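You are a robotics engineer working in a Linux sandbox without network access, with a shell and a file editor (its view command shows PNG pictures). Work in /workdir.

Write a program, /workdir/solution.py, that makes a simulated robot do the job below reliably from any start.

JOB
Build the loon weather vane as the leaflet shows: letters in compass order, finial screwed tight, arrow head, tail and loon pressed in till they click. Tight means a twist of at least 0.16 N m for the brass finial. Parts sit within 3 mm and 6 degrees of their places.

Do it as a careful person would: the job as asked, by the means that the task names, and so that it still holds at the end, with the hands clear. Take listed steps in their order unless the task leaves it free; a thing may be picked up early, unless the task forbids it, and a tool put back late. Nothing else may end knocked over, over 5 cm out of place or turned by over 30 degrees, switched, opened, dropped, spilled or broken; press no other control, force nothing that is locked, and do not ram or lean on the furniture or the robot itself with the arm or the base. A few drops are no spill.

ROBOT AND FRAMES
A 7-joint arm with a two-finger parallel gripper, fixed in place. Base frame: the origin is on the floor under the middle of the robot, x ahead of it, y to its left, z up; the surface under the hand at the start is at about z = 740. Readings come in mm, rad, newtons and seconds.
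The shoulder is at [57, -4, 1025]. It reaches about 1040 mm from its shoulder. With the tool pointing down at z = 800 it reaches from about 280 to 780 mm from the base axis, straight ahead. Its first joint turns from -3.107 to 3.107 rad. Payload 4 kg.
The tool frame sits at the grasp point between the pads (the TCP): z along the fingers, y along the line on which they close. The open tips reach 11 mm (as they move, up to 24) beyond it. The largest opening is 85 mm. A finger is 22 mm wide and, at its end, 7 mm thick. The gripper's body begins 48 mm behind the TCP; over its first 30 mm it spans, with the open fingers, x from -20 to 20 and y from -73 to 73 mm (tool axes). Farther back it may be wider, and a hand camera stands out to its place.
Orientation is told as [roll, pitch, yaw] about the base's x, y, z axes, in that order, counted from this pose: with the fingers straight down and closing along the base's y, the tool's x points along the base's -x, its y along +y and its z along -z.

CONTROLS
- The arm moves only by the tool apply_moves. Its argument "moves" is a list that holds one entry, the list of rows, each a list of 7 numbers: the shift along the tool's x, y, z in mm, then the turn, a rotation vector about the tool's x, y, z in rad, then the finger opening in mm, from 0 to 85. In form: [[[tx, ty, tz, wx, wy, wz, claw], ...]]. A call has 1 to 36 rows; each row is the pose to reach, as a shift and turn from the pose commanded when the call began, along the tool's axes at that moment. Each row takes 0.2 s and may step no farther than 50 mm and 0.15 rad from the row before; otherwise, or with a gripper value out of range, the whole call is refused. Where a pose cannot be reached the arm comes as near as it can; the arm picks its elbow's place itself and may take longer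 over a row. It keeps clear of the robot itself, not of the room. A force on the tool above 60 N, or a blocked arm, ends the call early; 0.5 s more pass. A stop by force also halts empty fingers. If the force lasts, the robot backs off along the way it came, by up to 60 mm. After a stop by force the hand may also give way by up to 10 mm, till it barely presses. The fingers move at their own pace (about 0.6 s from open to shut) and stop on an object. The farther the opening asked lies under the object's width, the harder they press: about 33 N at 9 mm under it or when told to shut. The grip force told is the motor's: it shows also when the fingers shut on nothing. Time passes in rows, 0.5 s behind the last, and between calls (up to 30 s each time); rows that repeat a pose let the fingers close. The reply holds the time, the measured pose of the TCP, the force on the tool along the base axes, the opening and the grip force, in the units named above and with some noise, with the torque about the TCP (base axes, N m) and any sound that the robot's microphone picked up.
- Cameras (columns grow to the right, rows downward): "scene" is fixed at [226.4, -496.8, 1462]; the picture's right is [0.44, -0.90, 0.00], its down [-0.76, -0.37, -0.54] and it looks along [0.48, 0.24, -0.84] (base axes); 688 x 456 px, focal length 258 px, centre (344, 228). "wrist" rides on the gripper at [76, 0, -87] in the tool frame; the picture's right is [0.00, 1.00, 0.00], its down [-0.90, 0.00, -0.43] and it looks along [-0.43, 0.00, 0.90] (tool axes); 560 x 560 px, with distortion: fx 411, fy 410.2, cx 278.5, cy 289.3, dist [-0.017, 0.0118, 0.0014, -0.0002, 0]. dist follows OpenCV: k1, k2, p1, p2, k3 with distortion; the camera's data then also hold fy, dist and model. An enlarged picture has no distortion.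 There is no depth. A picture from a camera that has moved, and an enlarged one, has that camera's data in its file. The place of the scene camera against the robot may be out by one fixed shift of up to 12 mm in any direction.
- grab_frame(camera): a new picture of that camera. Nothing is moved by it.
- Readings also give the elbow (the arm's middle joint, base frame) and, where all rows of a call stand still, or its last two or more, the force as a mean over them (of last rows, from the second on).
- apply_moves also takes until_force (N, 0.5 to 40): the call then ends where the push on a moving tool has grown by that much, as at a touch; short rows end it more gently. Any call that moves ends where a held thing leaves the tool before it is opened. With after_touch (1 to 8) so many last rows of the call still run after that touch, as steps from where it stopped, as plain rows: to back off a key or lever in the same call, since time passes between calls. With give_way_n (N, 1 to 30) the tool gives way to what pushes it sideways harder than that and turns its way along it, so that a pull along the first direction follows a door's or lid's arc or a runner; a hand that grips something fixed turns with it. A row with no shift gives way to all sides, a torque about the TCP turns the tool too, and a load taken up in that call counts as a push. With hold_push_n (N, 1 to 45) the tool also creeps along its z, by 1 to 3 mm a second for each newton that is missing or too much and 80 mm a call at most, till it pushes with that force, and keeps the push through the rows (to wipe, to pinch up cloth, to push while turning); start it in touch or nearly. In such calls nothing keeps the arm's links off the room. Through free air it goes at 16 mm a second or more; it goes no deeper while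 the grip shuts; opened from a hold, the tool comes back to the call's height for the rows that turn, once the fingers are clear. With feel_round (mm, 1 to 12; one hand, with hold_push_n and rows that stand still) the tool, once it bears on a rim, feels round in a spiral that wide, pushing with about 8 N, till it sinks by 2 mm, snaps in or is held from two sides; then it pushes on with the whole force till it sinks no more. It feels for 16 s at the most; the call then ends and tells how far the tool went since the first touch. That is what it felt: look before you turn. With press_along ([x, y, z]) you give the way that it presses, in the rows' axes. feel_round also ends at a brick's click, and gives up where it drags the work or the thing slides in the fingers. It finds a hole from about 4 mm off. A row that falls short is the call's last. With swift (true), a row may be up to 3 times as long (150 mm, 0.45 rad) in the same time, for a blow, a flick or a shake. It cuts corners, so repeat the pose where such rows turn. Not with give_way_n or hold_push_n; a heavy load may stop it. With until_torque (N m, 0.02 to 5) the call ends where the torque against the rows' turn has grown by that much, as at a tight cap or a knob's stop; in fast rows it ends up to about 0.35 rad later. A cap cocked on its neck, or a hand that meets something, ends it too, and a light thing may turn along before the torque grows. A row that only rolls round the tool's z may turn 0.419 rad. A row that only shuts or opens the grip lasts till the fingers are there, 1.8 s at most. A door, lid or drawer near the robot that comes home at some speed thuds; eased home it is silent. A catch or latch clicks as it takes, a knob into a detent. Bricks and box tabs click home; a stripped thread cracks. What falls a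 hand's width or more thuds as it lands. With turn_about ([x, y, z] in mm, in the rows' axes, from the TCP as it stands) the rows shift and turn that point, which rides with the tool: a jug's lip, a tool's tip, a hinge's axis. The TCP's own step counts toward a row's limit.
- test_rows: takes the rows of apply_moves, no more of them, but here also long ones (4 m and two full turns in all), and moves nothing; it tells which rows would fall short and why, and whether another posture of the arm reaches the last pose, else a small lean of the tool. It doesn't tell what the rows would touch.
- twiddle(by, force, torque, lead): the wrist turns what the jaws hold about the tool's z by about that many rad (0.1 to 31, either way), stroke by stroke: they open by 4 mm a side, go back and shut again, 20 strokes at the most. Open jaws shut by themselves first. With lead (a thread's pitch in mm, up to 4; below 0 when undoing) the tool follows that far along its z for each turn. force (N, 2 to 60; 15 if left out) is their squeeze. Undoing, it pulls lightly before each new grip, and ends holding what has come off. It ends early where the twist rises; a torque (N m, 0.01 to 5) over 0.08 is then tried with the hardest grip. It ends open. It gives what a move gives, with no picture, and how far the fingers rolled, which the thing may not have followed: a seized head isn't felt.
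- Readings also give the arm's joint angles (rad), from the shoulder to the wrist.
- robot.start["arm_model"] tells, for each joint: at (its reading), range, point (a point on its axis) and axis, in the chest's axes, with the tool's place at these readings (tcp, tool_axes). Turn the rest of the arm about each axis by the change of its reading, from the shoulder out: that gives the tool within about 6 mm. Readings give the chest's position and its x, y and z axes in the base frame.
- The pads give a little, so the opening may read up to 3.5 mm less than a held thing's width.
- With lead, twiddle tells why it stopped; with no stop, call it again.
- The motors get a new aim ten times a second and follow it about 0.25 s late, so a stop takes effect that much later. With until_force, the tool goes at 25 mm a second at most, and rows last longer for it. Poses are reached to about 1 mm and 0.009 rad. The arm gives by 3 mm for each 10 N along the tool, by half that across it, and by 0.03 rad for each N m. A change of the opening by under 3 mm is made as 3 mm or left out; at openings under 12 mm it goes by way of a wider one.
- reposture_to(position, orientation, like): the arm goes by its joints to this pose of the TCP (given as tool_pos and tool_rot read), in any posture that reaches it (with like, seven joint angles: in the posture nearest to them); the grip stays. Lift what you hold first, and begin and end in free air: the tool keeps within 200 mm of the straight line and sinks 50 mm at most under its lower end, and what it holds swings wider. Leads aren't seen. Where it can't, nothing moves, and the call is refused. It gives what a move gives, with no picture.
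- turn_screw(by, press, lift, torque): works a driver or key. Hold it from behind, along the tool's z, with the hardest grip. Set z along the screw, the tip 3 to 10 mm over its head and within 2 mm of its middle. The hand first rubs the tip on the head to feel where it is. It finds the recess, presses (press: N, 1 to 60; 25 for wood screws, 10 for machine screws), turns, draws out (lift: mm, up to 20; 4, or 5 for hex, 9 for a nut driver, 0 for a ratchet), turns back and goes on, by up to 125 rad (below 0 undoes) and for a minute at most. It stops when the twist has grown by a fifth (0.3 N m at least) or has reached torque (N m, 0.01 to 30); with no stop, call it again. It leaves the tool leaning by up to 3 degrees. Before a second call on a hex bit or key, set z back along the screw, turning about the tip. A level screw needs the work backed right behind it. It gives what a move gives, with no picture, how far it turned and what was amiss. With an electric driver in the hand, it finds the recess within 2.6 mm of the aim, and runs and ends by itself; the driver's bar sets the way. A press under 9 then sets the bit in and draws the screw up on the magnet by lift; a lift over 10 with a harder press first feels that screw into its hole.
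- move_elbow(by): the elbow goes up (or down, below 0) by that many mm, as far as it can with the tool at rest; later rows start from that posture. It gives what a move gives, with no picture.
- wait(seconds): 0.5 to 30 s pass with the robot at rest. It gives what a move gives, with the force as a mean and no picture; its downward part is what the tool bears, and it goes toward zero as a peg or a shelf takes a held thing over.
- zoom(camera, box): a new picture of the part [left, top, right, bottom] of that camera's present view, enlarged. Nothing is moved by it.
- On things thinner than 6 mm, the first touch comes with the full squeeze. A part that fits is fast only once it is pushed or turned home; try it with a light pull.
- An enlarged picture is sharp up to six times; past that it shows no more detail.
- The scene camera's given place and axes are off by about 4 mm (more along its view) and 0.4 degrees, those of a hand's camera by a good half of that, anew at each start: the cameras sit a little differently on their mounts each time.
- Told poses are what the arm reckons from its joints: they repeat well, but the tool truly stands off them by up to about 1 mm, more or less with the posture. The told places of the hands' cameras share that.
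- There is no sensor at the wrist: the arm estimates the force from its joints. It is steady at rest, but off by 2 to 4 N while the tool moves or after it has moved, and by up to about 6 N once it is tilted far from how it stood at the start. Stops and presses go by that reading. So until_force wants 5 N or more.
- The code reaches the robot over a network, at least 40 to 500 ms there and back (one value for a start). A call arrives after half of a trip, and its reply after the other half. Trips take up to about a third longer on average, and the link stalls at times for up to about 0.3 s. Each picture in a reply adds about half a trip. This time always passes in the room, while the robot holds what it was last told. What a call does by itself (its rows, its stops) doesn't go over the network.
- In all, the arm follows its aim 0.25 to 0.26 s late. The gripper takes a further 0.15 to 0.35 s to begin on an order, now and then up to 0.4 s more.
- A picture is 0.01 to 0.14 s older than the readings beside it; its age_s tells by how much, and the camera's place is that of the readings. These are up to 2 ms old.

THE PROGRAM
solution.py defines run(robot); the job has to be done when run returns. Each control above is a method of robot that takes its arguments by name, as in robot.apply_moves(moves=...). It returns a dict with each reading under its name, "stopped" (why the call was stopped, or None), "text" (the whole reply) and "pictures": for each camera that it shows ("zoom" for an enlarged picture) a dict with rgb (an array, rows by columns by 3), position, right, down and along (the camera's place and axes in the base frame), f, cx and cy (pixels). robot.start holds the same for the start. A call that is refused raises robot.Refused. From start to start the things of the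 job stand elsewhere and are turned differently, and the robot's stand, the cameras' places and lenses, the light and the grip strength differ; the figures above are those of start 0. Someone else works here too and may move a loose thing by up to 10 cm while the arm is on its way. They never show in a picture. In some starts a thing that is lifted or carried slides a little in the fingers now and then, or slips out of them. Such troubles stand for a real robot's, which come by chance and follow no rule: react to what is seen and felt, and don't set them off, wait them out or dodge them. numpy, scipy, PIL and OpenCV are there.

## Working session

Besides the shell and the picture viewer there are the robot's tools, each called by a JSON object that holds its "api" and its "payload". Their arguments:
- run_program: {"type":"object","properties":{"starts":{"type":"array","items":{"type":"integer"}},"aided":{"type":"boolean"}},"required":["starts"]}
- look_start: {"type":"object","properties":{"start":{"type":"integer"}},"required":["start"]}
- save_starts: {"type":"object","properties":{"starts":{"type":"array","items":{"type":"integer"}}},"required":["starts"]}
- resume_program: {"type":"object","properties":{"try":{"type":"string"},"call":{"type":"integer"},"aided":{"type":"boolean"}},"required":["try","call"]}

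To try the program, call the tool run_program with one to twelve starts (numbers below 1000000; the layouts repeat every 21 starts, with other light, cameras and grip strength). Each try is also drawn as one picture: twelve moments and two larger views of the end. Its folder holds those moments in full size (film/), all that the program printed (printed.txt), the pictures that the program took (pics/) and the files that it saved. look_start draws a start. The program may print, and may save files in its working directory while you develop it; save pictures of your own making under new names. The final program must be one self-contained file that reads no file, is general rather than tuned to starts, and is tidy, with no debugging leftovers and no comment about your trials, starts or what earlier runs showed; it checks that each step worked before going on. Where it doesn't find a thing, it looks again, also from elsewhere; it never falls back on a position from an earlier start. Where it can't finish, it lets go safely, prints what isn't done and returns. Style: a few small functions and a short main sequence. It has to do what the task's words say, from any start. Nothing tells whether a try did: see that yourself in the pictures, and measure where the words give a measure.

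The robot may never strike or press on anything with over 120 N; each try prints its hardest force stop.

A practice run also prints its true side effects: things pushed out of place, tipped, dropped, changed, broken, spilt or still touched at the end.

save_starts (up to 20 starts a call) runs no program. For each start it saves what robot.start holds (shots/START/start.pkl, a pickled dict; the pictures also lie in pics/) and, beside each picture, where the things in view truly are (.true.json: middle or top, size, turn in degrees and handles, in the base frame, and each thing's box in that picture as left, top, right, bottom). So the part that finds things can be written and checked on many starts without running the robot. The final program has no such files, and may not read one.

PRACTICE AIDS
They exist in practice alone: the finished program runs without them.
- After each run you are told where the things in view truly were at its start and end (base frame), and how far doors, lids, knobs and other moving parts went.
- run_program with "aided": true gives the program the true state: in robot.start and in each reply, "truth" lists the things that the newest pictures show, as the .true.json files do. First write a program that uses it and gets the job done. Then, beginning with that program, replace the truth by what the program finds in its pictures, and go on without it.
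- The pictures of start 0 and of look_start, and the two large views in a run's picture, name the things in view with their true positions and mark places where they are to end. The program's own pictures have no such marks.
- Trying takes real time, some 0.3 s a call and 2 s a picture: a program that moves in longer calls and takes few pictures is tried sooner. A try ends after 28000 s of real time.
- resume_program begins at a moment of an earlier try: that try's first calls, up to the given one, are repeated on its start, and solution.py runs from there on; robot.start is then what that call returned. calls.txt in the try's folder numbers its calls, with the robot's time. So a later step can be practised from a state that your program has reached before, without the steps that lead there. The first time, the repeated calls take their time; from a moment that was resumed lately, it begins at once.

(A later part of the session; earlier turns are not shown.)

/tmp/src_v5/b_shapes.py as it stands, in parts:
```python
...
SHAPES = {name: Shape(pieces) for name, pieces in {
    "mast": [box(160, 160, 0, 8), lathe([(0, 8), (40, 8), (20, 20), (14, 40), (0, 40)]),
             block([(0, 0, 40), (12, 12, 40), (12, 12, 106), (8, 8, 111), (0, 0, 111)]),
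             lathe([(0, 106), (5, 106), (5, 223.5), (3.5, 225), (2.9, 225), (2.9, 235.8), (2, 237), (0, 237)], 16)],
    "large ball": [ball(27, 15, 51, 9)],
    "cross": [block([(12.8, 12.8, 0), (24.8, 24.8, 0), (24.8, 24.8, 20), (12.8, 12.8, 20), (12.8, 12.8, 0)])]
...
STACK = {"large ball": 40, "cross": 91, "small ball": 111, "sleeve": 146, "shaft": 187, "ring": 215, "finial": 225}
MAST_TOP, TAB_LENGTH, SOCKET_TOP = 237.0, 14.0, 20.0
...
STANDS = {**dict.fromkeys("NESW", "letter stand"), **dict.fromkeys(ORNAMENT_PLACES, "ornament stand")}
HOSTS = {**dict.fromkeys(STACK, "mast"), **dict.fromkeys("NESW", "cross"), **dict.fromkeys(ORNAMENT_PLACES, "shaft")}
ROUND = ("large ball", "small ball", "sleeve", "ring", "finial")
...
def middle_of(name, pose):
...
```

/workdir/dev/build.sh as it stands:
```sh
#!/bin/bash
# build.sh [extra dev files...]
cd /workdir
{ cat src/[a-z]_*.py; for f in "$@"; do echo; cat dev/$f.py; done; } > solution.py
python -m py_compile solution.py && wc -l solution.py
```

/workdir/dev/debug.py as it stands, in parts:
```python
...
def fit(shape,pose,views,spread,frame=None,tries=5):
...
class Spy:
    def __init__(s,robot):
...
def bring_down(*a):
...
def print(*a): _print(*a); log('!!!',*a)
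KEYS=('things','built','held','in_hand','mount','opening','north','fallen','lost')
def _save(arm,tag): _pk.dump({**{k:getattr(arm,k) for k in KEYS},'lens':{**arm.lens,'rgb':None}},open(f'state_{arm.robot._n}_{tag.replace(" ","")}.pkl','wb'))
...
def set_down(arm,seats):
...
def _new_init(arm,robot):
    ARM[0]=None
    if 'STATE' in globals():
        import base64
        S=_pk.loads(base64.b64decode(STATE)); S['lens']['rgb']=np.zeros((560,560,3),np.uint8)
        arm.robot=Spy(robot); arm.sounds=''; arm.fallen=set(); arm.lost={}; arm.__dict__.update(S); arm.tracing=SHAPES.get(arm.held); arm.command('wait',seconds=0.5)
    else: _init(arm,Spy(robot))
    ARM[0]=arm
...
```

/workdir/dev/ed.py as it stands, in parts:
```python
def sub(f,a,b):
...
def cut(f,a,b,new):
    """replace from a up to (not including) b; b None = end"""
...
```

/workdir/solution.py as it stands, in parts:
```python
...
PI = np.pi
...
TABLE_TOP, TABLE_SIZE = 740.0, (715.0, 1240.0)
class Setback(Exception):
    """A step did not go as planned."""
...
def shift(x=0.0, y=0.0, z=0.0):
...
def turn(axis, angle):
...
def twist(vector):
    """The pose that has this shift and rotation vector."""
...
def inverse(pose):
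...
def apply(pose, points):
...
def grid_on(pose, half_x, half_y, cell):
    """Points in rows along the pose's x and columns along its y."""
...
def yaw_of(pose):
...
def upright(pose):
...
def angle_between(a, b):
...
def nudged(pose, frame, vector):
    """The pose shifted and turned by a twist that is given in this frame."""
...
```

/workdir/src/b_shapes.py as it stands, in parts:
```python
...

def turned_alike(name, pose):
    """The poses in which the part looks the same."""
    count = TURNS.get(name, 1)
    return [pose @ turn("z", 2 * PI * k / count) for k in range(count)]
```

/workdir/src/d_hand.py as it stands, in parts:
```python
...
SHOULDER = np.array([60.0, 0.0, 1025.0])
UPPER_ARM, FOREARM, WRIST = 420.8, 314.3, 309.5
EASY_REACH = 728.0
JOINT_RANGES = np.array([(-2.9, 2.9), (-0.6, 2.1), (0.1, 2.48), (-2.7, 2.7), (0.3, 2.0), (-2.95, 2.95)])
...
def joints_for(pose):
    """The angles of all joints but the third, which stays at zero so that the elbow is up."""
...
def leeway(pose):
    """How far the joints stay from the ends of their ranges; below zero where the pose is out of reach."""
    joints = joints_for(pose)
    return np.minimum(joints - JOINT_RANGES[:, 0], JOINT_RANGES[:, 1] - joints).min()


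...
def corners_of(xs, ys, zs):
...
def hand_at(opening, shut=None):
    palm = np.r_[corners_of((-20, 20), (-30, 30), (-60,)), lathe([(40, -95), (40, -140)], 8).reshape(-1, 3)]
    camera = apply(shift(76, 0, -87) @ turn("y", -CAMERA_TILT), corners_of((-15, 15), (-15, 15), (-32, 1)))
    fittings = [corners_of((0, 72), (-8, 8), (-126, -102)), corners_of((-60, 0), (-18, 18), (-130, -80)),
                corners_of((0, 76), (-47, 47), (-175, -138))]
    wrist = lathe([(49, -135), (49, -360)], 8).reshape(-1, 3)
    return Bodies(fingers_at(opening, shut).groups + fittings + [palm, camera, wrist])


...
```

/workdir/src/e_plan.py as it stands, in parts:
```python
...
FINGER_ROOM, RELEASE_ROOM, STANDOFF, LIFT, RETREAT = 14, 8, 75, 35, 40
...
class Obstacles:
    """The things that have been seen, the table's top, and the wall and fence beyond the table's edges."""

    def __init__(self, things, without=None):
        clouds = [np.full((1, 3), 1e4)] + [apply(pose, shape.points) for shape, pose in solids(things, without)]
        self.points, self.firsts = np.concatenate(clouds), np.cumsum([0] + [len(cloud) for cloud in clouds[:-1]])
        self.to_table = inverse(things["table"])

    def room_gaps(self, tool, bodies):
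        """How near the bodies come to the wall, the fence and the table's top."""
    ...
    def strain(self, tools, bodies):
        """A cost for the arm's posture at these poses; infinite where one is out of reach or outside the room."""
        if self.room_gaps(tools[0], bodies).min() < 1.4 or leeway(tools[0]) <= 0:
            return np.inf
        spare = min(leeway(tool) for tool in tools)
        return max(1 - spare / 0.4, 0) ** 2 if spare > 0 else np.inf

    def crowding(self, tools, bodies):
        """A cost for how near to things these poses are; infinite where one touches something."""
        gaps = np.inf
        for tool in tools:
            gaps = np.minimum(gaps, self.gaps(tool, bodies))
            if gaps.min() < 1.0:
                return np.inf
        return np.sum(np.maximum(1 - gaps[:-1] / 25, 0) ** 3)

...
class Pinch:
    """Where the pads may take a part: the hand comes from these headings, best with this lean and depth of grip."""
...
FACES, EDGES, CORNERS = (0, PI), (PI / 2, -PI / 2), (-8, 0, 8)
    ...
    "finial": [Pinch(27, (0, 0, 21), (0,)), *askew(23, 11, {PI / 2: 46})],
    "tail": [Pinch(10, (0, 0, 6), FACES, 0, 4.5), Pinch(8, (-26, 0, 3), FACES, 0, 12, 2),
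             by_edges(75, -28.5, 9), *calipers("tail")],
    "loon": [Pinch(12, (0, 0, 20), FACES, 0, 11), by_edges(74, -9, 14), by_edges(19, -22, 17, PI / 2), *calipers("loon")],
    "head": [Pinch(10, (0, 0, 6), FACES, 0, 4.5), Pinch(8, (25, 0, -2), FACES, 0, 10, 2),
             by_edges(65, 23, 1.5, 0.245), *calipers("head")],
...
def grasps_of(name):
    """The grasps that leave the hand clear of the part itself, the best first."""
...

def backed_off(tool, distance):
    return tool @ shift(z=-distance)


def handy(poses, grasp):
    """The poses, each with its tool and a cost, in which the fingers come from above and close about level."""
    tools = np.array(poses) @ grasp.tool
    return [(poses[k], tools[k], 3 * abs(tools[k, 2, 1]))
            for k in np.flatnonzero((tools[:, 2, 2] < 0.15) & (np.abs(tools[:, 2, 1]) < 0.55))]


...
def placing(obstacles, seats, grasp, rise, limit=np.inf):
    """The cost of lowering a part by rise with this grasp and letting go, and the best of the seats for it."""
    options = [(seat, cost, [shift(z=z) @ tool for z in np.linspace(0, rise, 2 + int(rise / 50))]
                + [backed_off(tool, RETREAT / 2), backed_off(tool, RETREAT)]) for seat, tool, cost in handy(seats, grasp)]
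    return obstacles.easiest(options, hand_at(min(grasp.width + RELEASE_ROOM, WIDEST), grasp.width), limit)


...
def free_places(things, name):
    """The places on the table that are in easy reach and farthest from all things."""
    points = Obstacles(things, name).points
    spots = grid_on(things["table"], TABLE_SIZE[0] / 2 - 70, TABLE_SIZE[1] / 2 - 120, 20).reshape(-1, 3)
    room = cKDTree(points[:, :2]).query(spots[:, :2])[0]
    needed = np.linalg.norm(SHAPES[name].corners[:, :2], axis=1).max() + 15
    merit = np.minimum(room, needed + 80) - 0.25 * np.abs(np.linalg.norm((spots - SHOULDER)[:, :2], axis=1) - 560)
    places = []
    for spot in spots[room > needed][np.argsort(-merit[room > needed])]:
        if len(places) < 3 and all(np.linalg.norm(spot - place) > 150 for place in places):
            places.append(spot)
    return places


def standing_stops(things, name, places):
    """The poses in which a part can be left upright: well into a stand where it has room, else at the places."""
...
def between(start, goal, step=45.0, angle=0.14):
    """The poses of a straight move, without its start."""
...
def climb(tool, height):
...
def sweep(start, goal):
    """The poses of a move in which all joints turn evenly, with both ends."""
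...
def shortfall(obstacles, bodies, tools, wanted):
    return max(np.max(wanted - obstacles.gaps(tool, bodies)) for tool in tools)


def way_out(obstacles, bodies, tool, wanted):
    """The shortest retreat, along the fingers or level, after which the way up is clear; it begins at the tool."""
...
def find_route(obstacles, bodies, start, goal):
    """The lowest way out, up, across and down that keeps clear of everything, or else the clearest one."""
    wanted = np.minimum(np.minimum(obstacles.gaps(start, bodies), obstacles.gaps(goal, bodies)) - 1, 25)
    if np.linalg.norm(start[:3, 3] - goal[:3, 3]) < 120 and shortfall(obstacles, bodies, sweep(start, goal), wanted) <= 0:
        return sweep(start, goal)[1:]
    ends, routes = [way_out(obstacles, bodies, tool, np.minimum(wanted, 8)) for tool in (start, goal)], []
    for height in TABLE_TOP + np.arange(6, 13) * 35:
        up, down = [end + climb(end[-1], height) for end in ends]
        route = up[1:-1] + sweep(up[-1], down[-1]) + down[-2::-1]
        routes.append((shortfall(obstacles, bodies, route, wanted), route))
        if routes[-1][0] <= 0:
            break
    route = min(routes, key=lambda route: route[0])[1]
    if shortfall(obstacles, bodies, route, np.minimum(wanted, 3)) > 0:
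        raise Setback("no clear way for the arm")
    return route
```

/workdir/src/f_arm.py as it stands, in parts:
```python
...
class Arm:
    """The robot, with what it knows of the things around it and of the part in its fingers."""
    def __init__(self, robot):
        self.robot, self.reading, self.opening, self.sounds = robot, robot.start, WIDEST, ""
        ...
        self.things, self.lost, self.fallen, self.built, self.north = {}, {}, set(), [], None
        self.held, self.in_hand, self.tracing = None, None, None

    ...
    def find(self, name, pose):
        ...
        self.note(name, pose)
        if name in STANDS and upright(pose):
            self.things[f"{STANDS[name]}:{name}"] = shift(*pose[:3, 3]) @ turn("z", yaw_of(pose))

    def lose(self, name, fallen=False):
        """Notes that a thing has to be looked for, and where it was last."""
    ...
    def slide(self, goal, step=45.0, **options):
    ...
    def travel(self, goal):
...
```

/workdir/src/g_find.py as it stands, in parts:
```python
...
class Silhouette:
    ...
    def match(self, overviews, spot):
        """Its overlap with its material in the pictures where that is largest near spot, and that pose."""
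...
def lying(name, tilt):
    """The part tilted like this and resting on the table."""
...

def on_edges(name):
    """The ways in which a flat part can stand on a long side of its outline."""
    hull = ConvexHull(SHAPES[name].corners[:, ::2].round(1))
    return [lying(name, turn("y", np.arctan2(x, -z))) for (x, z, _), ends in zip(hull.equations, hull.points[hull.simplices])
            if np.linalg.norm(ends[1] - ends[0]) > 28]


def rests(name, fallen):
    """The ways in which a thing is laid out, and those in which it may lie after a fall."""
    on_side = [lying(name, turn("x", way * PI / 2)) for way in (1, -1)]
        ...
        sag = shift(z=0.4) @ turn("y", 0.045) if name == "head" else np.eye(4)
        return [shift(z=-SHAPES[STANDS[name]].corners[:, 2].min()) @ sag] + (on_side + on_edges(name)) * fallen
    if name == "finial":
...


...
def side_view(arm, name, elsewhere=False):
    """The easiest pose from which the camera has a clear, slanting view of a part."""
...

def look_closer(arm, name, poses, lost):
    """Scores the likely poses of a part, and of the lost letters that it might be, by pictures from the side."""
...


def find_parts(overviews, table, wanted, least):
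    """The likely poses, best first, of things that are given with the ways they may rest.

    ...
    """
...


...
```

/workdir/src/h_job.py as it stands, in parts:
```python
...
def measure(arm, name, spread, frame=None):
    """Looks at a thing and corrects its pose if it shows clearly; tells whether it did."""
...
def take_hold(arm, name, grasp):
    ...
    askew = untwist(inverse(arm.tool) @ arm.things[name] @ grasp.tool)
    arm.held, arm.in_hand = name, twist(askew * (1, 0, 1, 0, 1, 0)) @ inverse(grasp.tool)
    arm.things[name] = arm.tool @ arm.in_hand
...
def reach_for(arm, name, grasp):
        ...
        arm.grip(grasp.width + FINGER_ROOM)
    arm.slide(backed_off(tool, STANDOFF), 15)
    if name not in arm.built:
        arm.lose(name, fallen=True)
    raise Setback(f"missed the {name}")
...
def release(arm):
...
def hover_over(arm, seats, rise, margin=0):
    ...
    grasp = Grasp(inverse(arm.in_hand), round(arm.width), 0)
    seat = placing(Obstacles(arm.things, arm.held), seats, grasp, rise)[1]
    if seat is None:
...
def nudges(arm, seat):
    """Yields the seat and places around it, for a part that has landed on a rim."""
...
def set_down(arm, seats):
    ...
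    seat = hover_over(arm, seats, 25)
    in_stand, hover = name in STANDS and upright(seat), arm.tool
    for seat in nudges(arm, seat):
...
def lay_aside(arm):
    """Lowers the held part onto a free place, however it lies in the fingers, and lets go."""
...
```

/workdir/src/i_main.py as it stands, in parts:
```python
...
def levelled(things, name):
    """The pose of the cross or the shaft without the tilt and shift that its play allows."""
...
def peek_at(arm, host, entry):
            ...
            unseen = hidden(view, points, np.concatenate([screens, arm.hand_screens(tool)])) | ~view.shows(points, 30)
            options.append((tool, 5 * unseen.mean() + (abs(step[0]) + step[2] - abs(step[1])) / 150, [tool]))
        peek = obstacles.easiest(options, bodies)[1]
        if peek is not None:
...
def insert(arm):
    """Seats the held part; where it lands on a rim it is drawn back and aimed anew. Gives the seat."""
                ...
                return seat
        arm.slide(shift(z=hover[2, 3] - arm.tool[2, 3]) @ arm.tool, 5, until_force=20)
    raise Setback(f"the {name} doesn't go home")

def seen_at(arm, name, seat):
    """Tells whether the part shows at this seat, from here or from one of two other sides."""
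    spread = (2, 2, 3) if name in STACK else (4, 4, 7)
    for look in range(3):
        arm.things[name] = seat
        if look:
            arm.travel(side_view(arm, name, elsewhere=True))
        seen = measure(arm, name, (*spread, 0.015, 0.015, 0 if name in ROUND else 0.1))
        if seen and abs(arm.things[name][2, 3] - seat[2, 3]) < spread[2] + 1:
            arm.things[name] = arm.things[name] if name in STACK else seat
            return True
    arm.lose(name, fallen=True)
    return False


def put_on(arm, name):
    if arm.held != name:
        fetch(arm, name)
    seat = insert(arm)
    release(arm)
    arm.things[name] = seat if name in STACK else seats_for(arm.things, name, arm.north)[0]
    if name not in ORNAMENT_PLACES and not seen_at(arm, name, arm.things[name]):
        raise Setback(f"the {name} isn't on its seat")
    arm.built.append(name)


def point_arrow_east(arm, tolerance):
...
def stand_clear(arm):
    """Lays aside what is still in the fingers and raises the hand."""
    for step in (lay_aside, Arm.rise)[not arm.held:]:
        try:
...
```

```bash
cd /workdir/dev && python - <<'E'
from ed import *
# hand
sub('d_hand.py','EASY_REACH = 728.0','EASY_REACH, FULL_REACH = 728.0, 733.5')
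sub('d_hand.py','''    """How far the joints stay from the ends of their ranges; below zero where the pose is out of reach."""
    joints = joints_for(pose)
    return np.minimum(joints - JOINT_RANGES[:, 0], JOINT_RANGES[:, 1] - joints).min()
''','''    """How far the joints stay from the ends of their ranges; below zero where the pose is out of reach."""
    joints, slack = joints_for(pose), FULL_REACH - np.linalg.norm(apply(pose, (0, 0, -WRIST)) - SHOULDER)
    return min(*joints - JOINT_RANGES[:, 0], *JOINT_RANGES[:, 1] - joints, slack / 60)
''')
sub('d_hand.py','corners_of((-20, 20), (-30, 30), (-60,))','corners_of((-20, 20), (-20, 20), (-48,))')
# plan
sub('e_plan.py','''    def __init__(self, things, without=None):
        clouds''','''    def __init__(self, things, without=None, least_gap=1.0):
        clouds''')
sub('e_plan.py','''        self.to_table = inverse(things["table"])
''','''        self.to_table, self.least_gap = inverse(things["table"]), least_gap
''')
sub('e_plan.py','''if self.room_gaps(tools[0], bodies).min() < 1.4 or leeway(tools[0]) <= 0:''','''if self.room_gaps(tools[0], bodies).min() < self.least_gap + 0.4 or leeway(tools[0]) <= 0:''')
sub('e_plan.py','''return max(1 - spare / 0.4, 0) ** 2 if spare > 0 else np.inf''','''return max(1 - spare / 0.4, 0) ** 2 + 2 * max(1 - spare / 0.12, 0) if spare > 0 else np.inf''')
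sub('e_plan.py','''if gaps.min() < 1.0:''','''if gaps.min() < self.least_gap:''')
sub('e_plan.py','''    "tail": [Pinch(10, (0, 0, 6), FACES, 0, 4.5), Pinch(8, (-26, 0, 3), FACES, 0, 12, 2),''','''    "tail": [Pinch(8, (-26, 0, 3), FACES, 0, 17), Pinch(10, (0, 0, 6), FACES, 0, 4.5, 2),''')
sub('e_plan.py','''    "head": [Pinch(10, (0, 0, 6), FACES, 0, 4.5), Pinch(8, (25, 0, -2), FACES, 0, 10, 2),''','''    "head": [Pinch(8, (26, 0, -2), FACES, 0, 14), Pinch(10, (0, 0, 6), FACES, 0, 4.5, 2),''')
sub('e_plan.py','''def backed_off(tool, distance):''','''def shun(name, failed):
    """Makes the grasps that are much like one that has failed less welcome."""
    for grasp in grasps_of(name):
        grasp.cost += 1.0 * (grasp.width == failed.width and angle_between(grasp.tool, failed.tool) < 0.1)
    grasps_of(name).sort(key=lambda grasp: grasp.cost)


def backed_off(tool, distance):''')
sub('e_plan.py','2 + int(rise / 50)','2 + int(rise / 35)')
sub('e_plan.py','''    spots = grid_on(things["table"], TABLE_SIZE[0] / 2 - 70, TABLE_SIZE[1] / 2 - 120, 20).reshape(-1, 3)
    room = cKDTree(points[:, :2]).query(spots[:, :2])[0]
    needed = np.linalg.norm(SHAPES[name].corners[:, :2], axis=1).max() + 15
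''','''    needed = np.linalg.norm(SHAPES[name].corners[:, :2], axis=1).max() + 15
    spots = grid_on(things["table"], *np.array(TABLE_SIZE) / 2 - np.maximum((80, 130), 0.8 * needed), 20).reshape(-1, 3)
    room = cKDTree(points[:, :2]).query(spots[:, :2])[0]
''')
sub('e_plan.py','''    return max(np.max(wanted - obstacles.gaps(tool, bodies)) for tool in tools)
''','''    """How much nearer than wanted the bodies come to anything on their way; near things, the steps are short."""
    gaps = [obstacles.gaps(tool, bodies) for tool in tools]
    for k in range(1, len(tools)):
        if min(*gaps[k - 1][:-3], *gaps[k][:-3]) < 28:
            gaps += [obstacles.gaps(tool, bodies) for tool in between(tools[k - 1], tools[k], 7, 0.04)[:-1]]
    return np.max(wanted - gaps)
''')
cut('e_plan.py','''    ends, routes = [way_out(''',None,'''    ends, routes = [way_out(obstacles, bodies, tool, np.minimum(wanted, 8)) for tool in (start, goal)], []
    roomy = np.r_[np.full(len(wanted) - 3, 25), wanted[-3:]]
    for height in TABLE_TOP + np.arange(6, 13) * 35:
        up, down = [end + climb(end[-1], height) for end in ends]
        across = sweep(up[-1], down[-1])
        routes.append((shortfall(obstacles, bodies, across, roomy), up[:-1] + across + down[-2::-1]))
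        if routes[-1][0] <= 0:
            break
    for _, route in sorted(routes, key=lambda route: route[0]):
        if shortfall(obstacles, bodies, route, np.minimum(wanted, 3)) <= 0:
            return route[1:] or route
    raise Setback("no clear way for the arm")
''')
# shapes
sub('b_shapes.py','''def turned_alike(name, pose):''','''def stand_height(name):
    return -SHAPES[STANDS[name]].corners[:, 2].min()


def in_stand(name, pose):
    return name in STANDS and upright(pose) and abs(pose[2, 3] - TABLE_TOP - stand_height(name)) < 7


def turned_alike(name, pose):''')
# arm
sub('f_arm.py','''        if name in STANDS and upright(pose):
''','''        if in_stand(name, pose):
''')
sub('f_arm.py','''        self.held, self.in_hand, self.tracing = None, None, None''','''        self.held, self.grasp, self.in_hand, self.tracing = None, None, None, None''')
# find
sub('g_find.py','''shift(z=-SHAPES[STANDS[name]].corners[:, 2].min()) @ sag''','''shift(z=stand_height(name)) @ sag''')
cut('g_find.py','def on_edges(name):','def rests(','''def on_edges(name):
    """The ways in which a flat part can stand on a side of its outline without tipping."""
    hull, middle = ConvexHull(SHAPES[name].corners[:, ::2].round(1)), SHAPES[name].points[:, ::2].mean(0)
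    sides = zip(hull.equations, hull.points[hull.simplices])
    return [lying(name, turn("y", np.arctan2(x, -z))) for (x, z, _), (a, b) in sides
            if np.linalg.norm(b - a) > 15 and (middle - a) @ (b - a) > 0 > (middle - b) @ (b - a)]


''')
cut('g_find.py','def look_closer(','def find_parts(','''def fit_to_all(name, pose, views, spread, frame=None):
    """Fits a part to several views; each scores it apart, as they don't quite agree on its place."""
    pose, share = fit(SHAPES[name], pose, views, spread, frame, 3)
    if len(views) > 1:
        share = np.mean([fit(SHAPES[name], pose, [view], (2.5, 2.5, 0, 0, 0, 0), tries=1)[1] for view in views])
    return share, name, pose


def look_closer(arm, name, poses, lost):
    """Scores the likely poses of a part, and of the lost letters that it might be, by pictures from the side."""
    middle, views, found = middle_of(name, poses[0]), [], []
    for look in range(1 + (name in arm.fallen)):
        arm.travel(side_view(arm, name, elsewhere=look > 0))
        views.append(arm.look(middle, 2 * SHAPES[name].radius + 35, name))
    names = [other for other in "NESW" if other in lost] if name in "NESW" and upright(poses[0]) else [name]
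    for other, pose, yaw in itertools.product(names, poses, (0, PI)):
        pose = nudged(pose, shift(*middle_of(name, pose)), (0, 0, 0, 0, 0, yaw))
        frame = shift(*middle_of(name, pose)) @ turn("z", yaw_of(pose))
        found.append(fit_to_all(other, pose, views, (8, 8, 0, 0, 0, 0.13), frame))
    found.sort(key=lambda match: -match[0])
    for _, other, pose in found[:4] if name in arm.fallen and found[0][0] < 0.66 else ():
        share, other, pose = fit_to_all(other, shift(z=6) @ pose, views, (6, 6, 9, 0.38, 0.38, 0.13))
        found.append((share - 0.06, other, pose))
    return found


''')
# job
sub('h_job.py','''    arm.slide(backed_off(tool, STANDOFF), 15)
''','''    arm.slide(backed_off(tool, STANDOFF), 15)
    shun(name, grasp)
''')
sub('h_job.py','''    arm.held, arm.in_hand = name, twist(''','''    arm.held, arm.grasp, arm.in_hand = name, grasp, twist(''')
sub('h_job.py','placing(Obstacles(arm.things, arm.held), seats, grasp, rise)','placing(Obstacles(arm.things, arm.held, -2.0), seats, grasp, rise)')
cut('h_job.py','''    in_stand, hover =''','''        arm.slide(shift(z=hover''','''    slotted, hover = in_stand(name, seat), arm.tool
    for seat in nudges(arm, seat):
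        if bring_down(arm, seat, TAB_LENGTH - 2 if slotted else 2, 6) < (4 if slotted else 12):
            release(arm)
            arm.things[name] = shift(*seat[:2, 3], TABLE_TOP) @ turn("z", yaw_of(seat)) @ rests(name, False)[0] if slotted else seat
            return arm.fallen.add(name)
''')
sub('h_job.py','''    arm.lose(name, fallen=True)

''','''    arm.lose(name, fallen=True)


def put_away(arm):
    """Frees the fingers of a part that is held badly, standing it up if that can be done."""
    name = arm.held
    shun(name, arm.grasp)
    stops = standing_stops(arm.things, name, free_places(arm.things, name))
    try:
        set_down(arm, [seat for stop in stops for seat in turned_alike(name, stop)])
    except Setback:
        if arm.held:
            lay_aside(arm)

''') if False else None
s=open('/workdir/src/h_job.py').read().rstrip('\n')
s+='''


def put_away(arm):
    """Frees the fingers of a part that is held badly, standing it up if that can be done."""
    name = arm.held
    shun(name, arm.grasp)
    stops = standing_stops(arm.things, name, free_places(arm.things, name))
    try:
        set_down(arm, [seat for stop in stops for seat in turned_alike(name, stop)])
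    except Setback:
        if arm.held:
            lay_aside(arm)
'''
open('/workdir/src/h_job.py','w').write(s)
sub('e_plan.py','''    """The poses, each with its tool and a cost, in which the fingers come from above and close about level."""
    tools = np.array(poses) @ grasp.tool''','''    """The poses, each with its tool and a cost, in which the fingers come from above and close about level."""
    tools = np.reshape(poses, (-1, 4, 4)) @ grasp.tool''')
sub('i_main.py','''for step in (lay_aside, Arm.rise)''','''for step in (put_away, Arm.rise)''')
sub('i_main.py','''"""Lays aside what is still''','''"""Puts away what is still''')
sub('i_main.py','''abs(step[1])) / 150, [tool]))''','''abs(step[1])) / 150,
                            between(hover, tool, 12)[::-1]))''')
cut('i_main.py','def seen_at(','def put_on(','''def seen_at(arm, name, seat):
    """Tells whether the part shows at this seat, from here or from one of two other sides; its host may tip."""
    spread, hub = (2, 2, 3, 0.015, 0.015, 0 if name in ROUND else 0.1), None
    if name in STANDS:
        spread, hub = (2.5, 2.5, 1.5, 0.1, 0.1, 0.05), levelled(arm.things, HOSTS[name]) @ shift(z=10)
    for look in range(3):
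        arm.things[name] = seat
        if look:
            arm.travel(side_view(arm, name, elsewhere=True))
        if measure(arm, name, spread, hub) and abs(arm.things[name][2, 3] - seat[2, 3]) < (4 if name in STACK else 14):
            arm.things[name] = arm.things[name] if name in STACK else seat
            return True
    arm.lose(name, fallen=True)
    return False


''')
E
sed -i "s/KEYS=('things','built','held',/KEYS=('things','built','held',/; s/arm.lost={}; arm.__dict__/arm.lost={}; arm.grasp=Grasp(np.eye(4),0,0); arm.__dict__/" debug.py
cd .. && dev/build.sh && cd dev && cat p2.py && sed -n 1,8p ../src/i_main.py && export OMP_NUM_THREADS=1 OPENBLAS_NUM_THREADS=1 && python -c "
import sys; sys.path.insert(0,'..')
from solution import *
for n in STANDS: print(n,[(round(np.degrees(np.arctan2(r[0,2],r[2,2]))),round(middle_of(n,r)[2])) for r in on_edges(n)])"
```

```text
1816 solution.py
# ideal-robot planner test
from sv import truth_of,STARTS,survey_of
exec(open("lib.py").read())
import sys
PLACES=pickle.load(open('places.pkl','rb'))
def world(st):
    T=dict(truth_of(st))
    if st in STARTS: T.update(survey_of(st)[1])
    tb,lf=PLACES[st]; table=shift(tb[0],tb[1],740)@turn('z',tb[2]); y=apply(inverse(table),(lf[0],lf[1],740))[1]
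    th={'table':table,'leaflet':table@shift(220,np.clip(y,-80,80))@turn('z',-PI/2)}
    for n,k in TN.items():
        if k not in T: continue
        t=T[k]; r=rests(n,False)[0]; R=turn('z',np.radians(t['yaw']+(90 if n=='finial' else 0)))@r
        th[n]=shift(*t['centre'][:2],740)@shift(*-middle_of(n,R)[:2])@R
        if n in STANDS: th[f'{STANDS[n]}:{n}']=th[n]
    return th
class Ideal(Arm):
    def __init__(s,st):
        class R: start=load(f'../shots/{st}/start.pkl')
        Arm.__init__(s,R); s.t=0; s.reading=dict(s.reading); s.low=99
    def put(s,T):
        s.reading['tool_pos']=T[:3,3]; s.reading['tool_rot']=Rotation.from_matrix((T@turn('y',PI))[:3,:3]).as_euler('xyz')
        if s.held: s.things[s.held]=T@s.in_hand
    def follow(s,tools,**o):
        tools=[st for a,b in zip([s.tool]+tools,tools) for st in between(a,b,48,.145)]
        w=min(leeway(t) for t in tools) if tools else 1
        if w<-0.02 and s.t: OUT.append(f'<leeway {w:.2f} {s.held}>')
        s.t+=.2*len(tools)+1.3
        if tools: s.put(tools[-1])
        return True
    def raise_elbow(s): pass
    def rise(s): s.put(raised(s.tool,1160))
    def grip(s,o): s.reading['grip_width']=min(o,85) if o else GW[0]
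    def command(s,*a,**k): s.reading['stopped']='twist'; s.sounds+='snap'; return True
    def look(s,*a): return None
GW=[0]; OUT=[]
def measure(*a,**k): return True
def measure_held(arm): return True
def fit(shape,pose,views,*a,**k):
    if len(views)<2: OUT.append(f'<{len(views)} peeks>')
    return pose,1
def take_hold(arm,name,grasp): arm.held,arm.in_hand=name,inverse(grasp.tool); arm.things[name]=arm.tool@arm.in_hand
def press_home(arm): return True
_bd=bring_down
def bring_down(arm,seat,depth,force): _bd(arm,seat,depth,force); arm.put(seat@inverse(arm.in_hand)); return 0
_rf=reach_for
def reach_for(arm,name,g): GW[0]=g.width; _rf(arm,name,g)
_pick=pick
def pick(arm,n,m):
    OUT.append(f'{n[:5]} {m.cost:.1f}/{np.degrees(np.arctan2(m.grasp.tool[2,0],-m.grasp.tool[2,2])):.0f}w{m.grasp.width}'); _pick(arm,n,m)
if __name__=='__main__':
  for st in map(int,sys.argv[1:]):
    arm=Ideal(st); arm.things=world(st); t0=time.process_time(); OUT.clear(); arm.rise(); arm.north=choose_north(arm.things)
    for n in ORDER:
        try: put_on(arm,n)
        except Setback as e:
            OUT.append(f'**{e}**'); arm.held=None; arm.things[n]=seats_for(arm.things,n,arm.north)[0]; arm.built.append(n); arm.rise()
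    try: check_vane(arm)
    except Setback as e: OUT.append(f'**{e}**')
    print(st,' '.join(OUT),f'| {arm.t:.0f}s cpu {time.process_time()-t0:.0f}s',flush=True)


# ---------------------------------------------------------------- building the vane

def facing(cross, direction):
    """The cross's pose with its x along the arm that is nearest to this direction."""
    return min(turned_alike("cross", cross), key=lambda pose: abs(wrap(yaw_of(pose) - direction)))

N [(-90, 17), (90, 17), (180, 30)]
E [(-90, 17), (90, 17), (180, 30)]
S [(90, 17), (180, 30), (-90, 17)]
W [(-77, 15), (77, 15), (180, 31)]
tail [(-90, 38), (0, 25), (180, 25), (169, 25), (29, 22)]
loon [(-33, 30), (-151, 19), (51, 24)]
head [(27, 14), (153, 14), (-44, 24)]
```

```bash
cd /workdir/dev && export OMP_NUM_THREADS=1 OPENBLAS_NUM_THREADS=1 && (timeout 570 python p2.py 0 1 3 10 > /tmp/pa.txt 2>&1 & timeout 570 python p2.py 18 19 2 9 > /tmp/pb.txt 2>&1; wait); cat /tmp/pa.txt /tmp/pb.txt
```

```text
0 large 0.8/53w53 cross 1.3/38w10 W 0.6/7w8 S 0.9/7w8 E 0.5/0w8 N 0.7/7w8 small 0.7/30w37 sleev 0.9/30w20 shaft 0.6/15w8 ring 1.3/0w22 finia 1.7/53w27 finia 0.8/0w27 head 1.4/15w8 tail 1.1/0w8 loon 0.5/0w12 | 469s cpu 65s
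1 large 0.3/60w53 cross 1.4/30w10 W 0.4/0w8 S 0.4/0w8 E 0.5/7w8 N 0.4/0w8 small 0.7/30w37 sleev 0.9/30w20 shaft 0.4/0w8 ring 1.5/0w22 finia 1.1/45w27 finia 0.8/0w27 head 1.0/0w8 tail 1.3/23w8 loon 0.5/0w12 | 481s cpu 64s
3 large 0.6/53w53 cross 1.6/38w10 W 0.9/15w8 S 0.4/0w8 E 0.5/7w8 N 0.4/0w8 small 0.9/30w37 sleev 1.1/30w20 shaft 0.4/7w8 ring 1.8/7w22 finia 3.2/142w46 finia 1.5/68w27 finia 1.1/0w27 head 1.2/0w8 tail 1.5/30w8 loon 0.5/0w12 | 494s cpu 68s
10 large 0.4/53w53 cross 1.3/38w10 W 0.5/7w8 S 0.4/0w8 E 1.2/23w8 N 0.4/0w8 small 1.1/30w37 sleev 0.9/30w20 shaft 0.4/7w8 ring 1.7/7w22 finia 1.1/45w27 finia 0.9/0w27 head 1.0/0w8 tail 1.3/23w8 loon 0.5/0w12 | 475s cpu 59s
18 large 0.3/60w53 cross 1.3/38w10 W 0.4/0w8 S 0.4/0w8 E 0.5/7w8 N 0.4/0w8 small 0.9/30w37 sleev 0.9/23w20 shaft 3.1/23w24 ring 1.2/0w22 finia 1.6/53w27 finia 0.8/0w27 head 1.0/0w8 tail 1.1/15w8 loon 0.5/0w12 | 457s cpu 67s
19 large 0.3/53w53 cross 1.3/-7w10 W 0.9/15w8 S 0.5/7w8 E 0.4/0w8 N 0.4/0w8 small 0.7/30w37 sleev 0.9/30w20 shaft 3.2/38w24 ring 1.4/0w22 finia 1.7/120w27 finia 1.0/45w27 finia 1.3/0w27 head 1.0/0w8 tail 1.5/30w8 loon 0.5/0w12 | 517s cpu 71s
2 large 1.6/-45w53 cross 1.4/30w10 W 0.4/0w8 S 0.4/0w8 E 0.5/7w8 N 0.4/0w8 small 2.2/-38w37 sleev 1.1/23w20 shaft 0.4/7w8 ring 1.9/7w22 finia 1.5/60w27 finia 0.8/0w27 head 1.1/0w8 tail 1.3/7w8 loon 0.6/0w12 | 480s cpu 74s
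9 large 0.4/53w53 cross 1.3/38w10 W 0.5/7w8 S 0.4/0w8 E 0.4/0w8 N 0.4/0w8 small 1.0/30w37 sleev 0.9/23w20 shaft 0.4/7w8 ring 1.6/0w22 finia 1.9/68w27 finia 0.9/0w27 head 1.0/0w8 tail 1.3/23w8 loon 0.5/0w12 | 488s cpu 70s
```

```bash
cd /workdir && dev/build.sh debug && df -h /workdir | tail -1
```

```text
1941 solution.py
/dev/vda        252G  8.2G   73G  11% /
```

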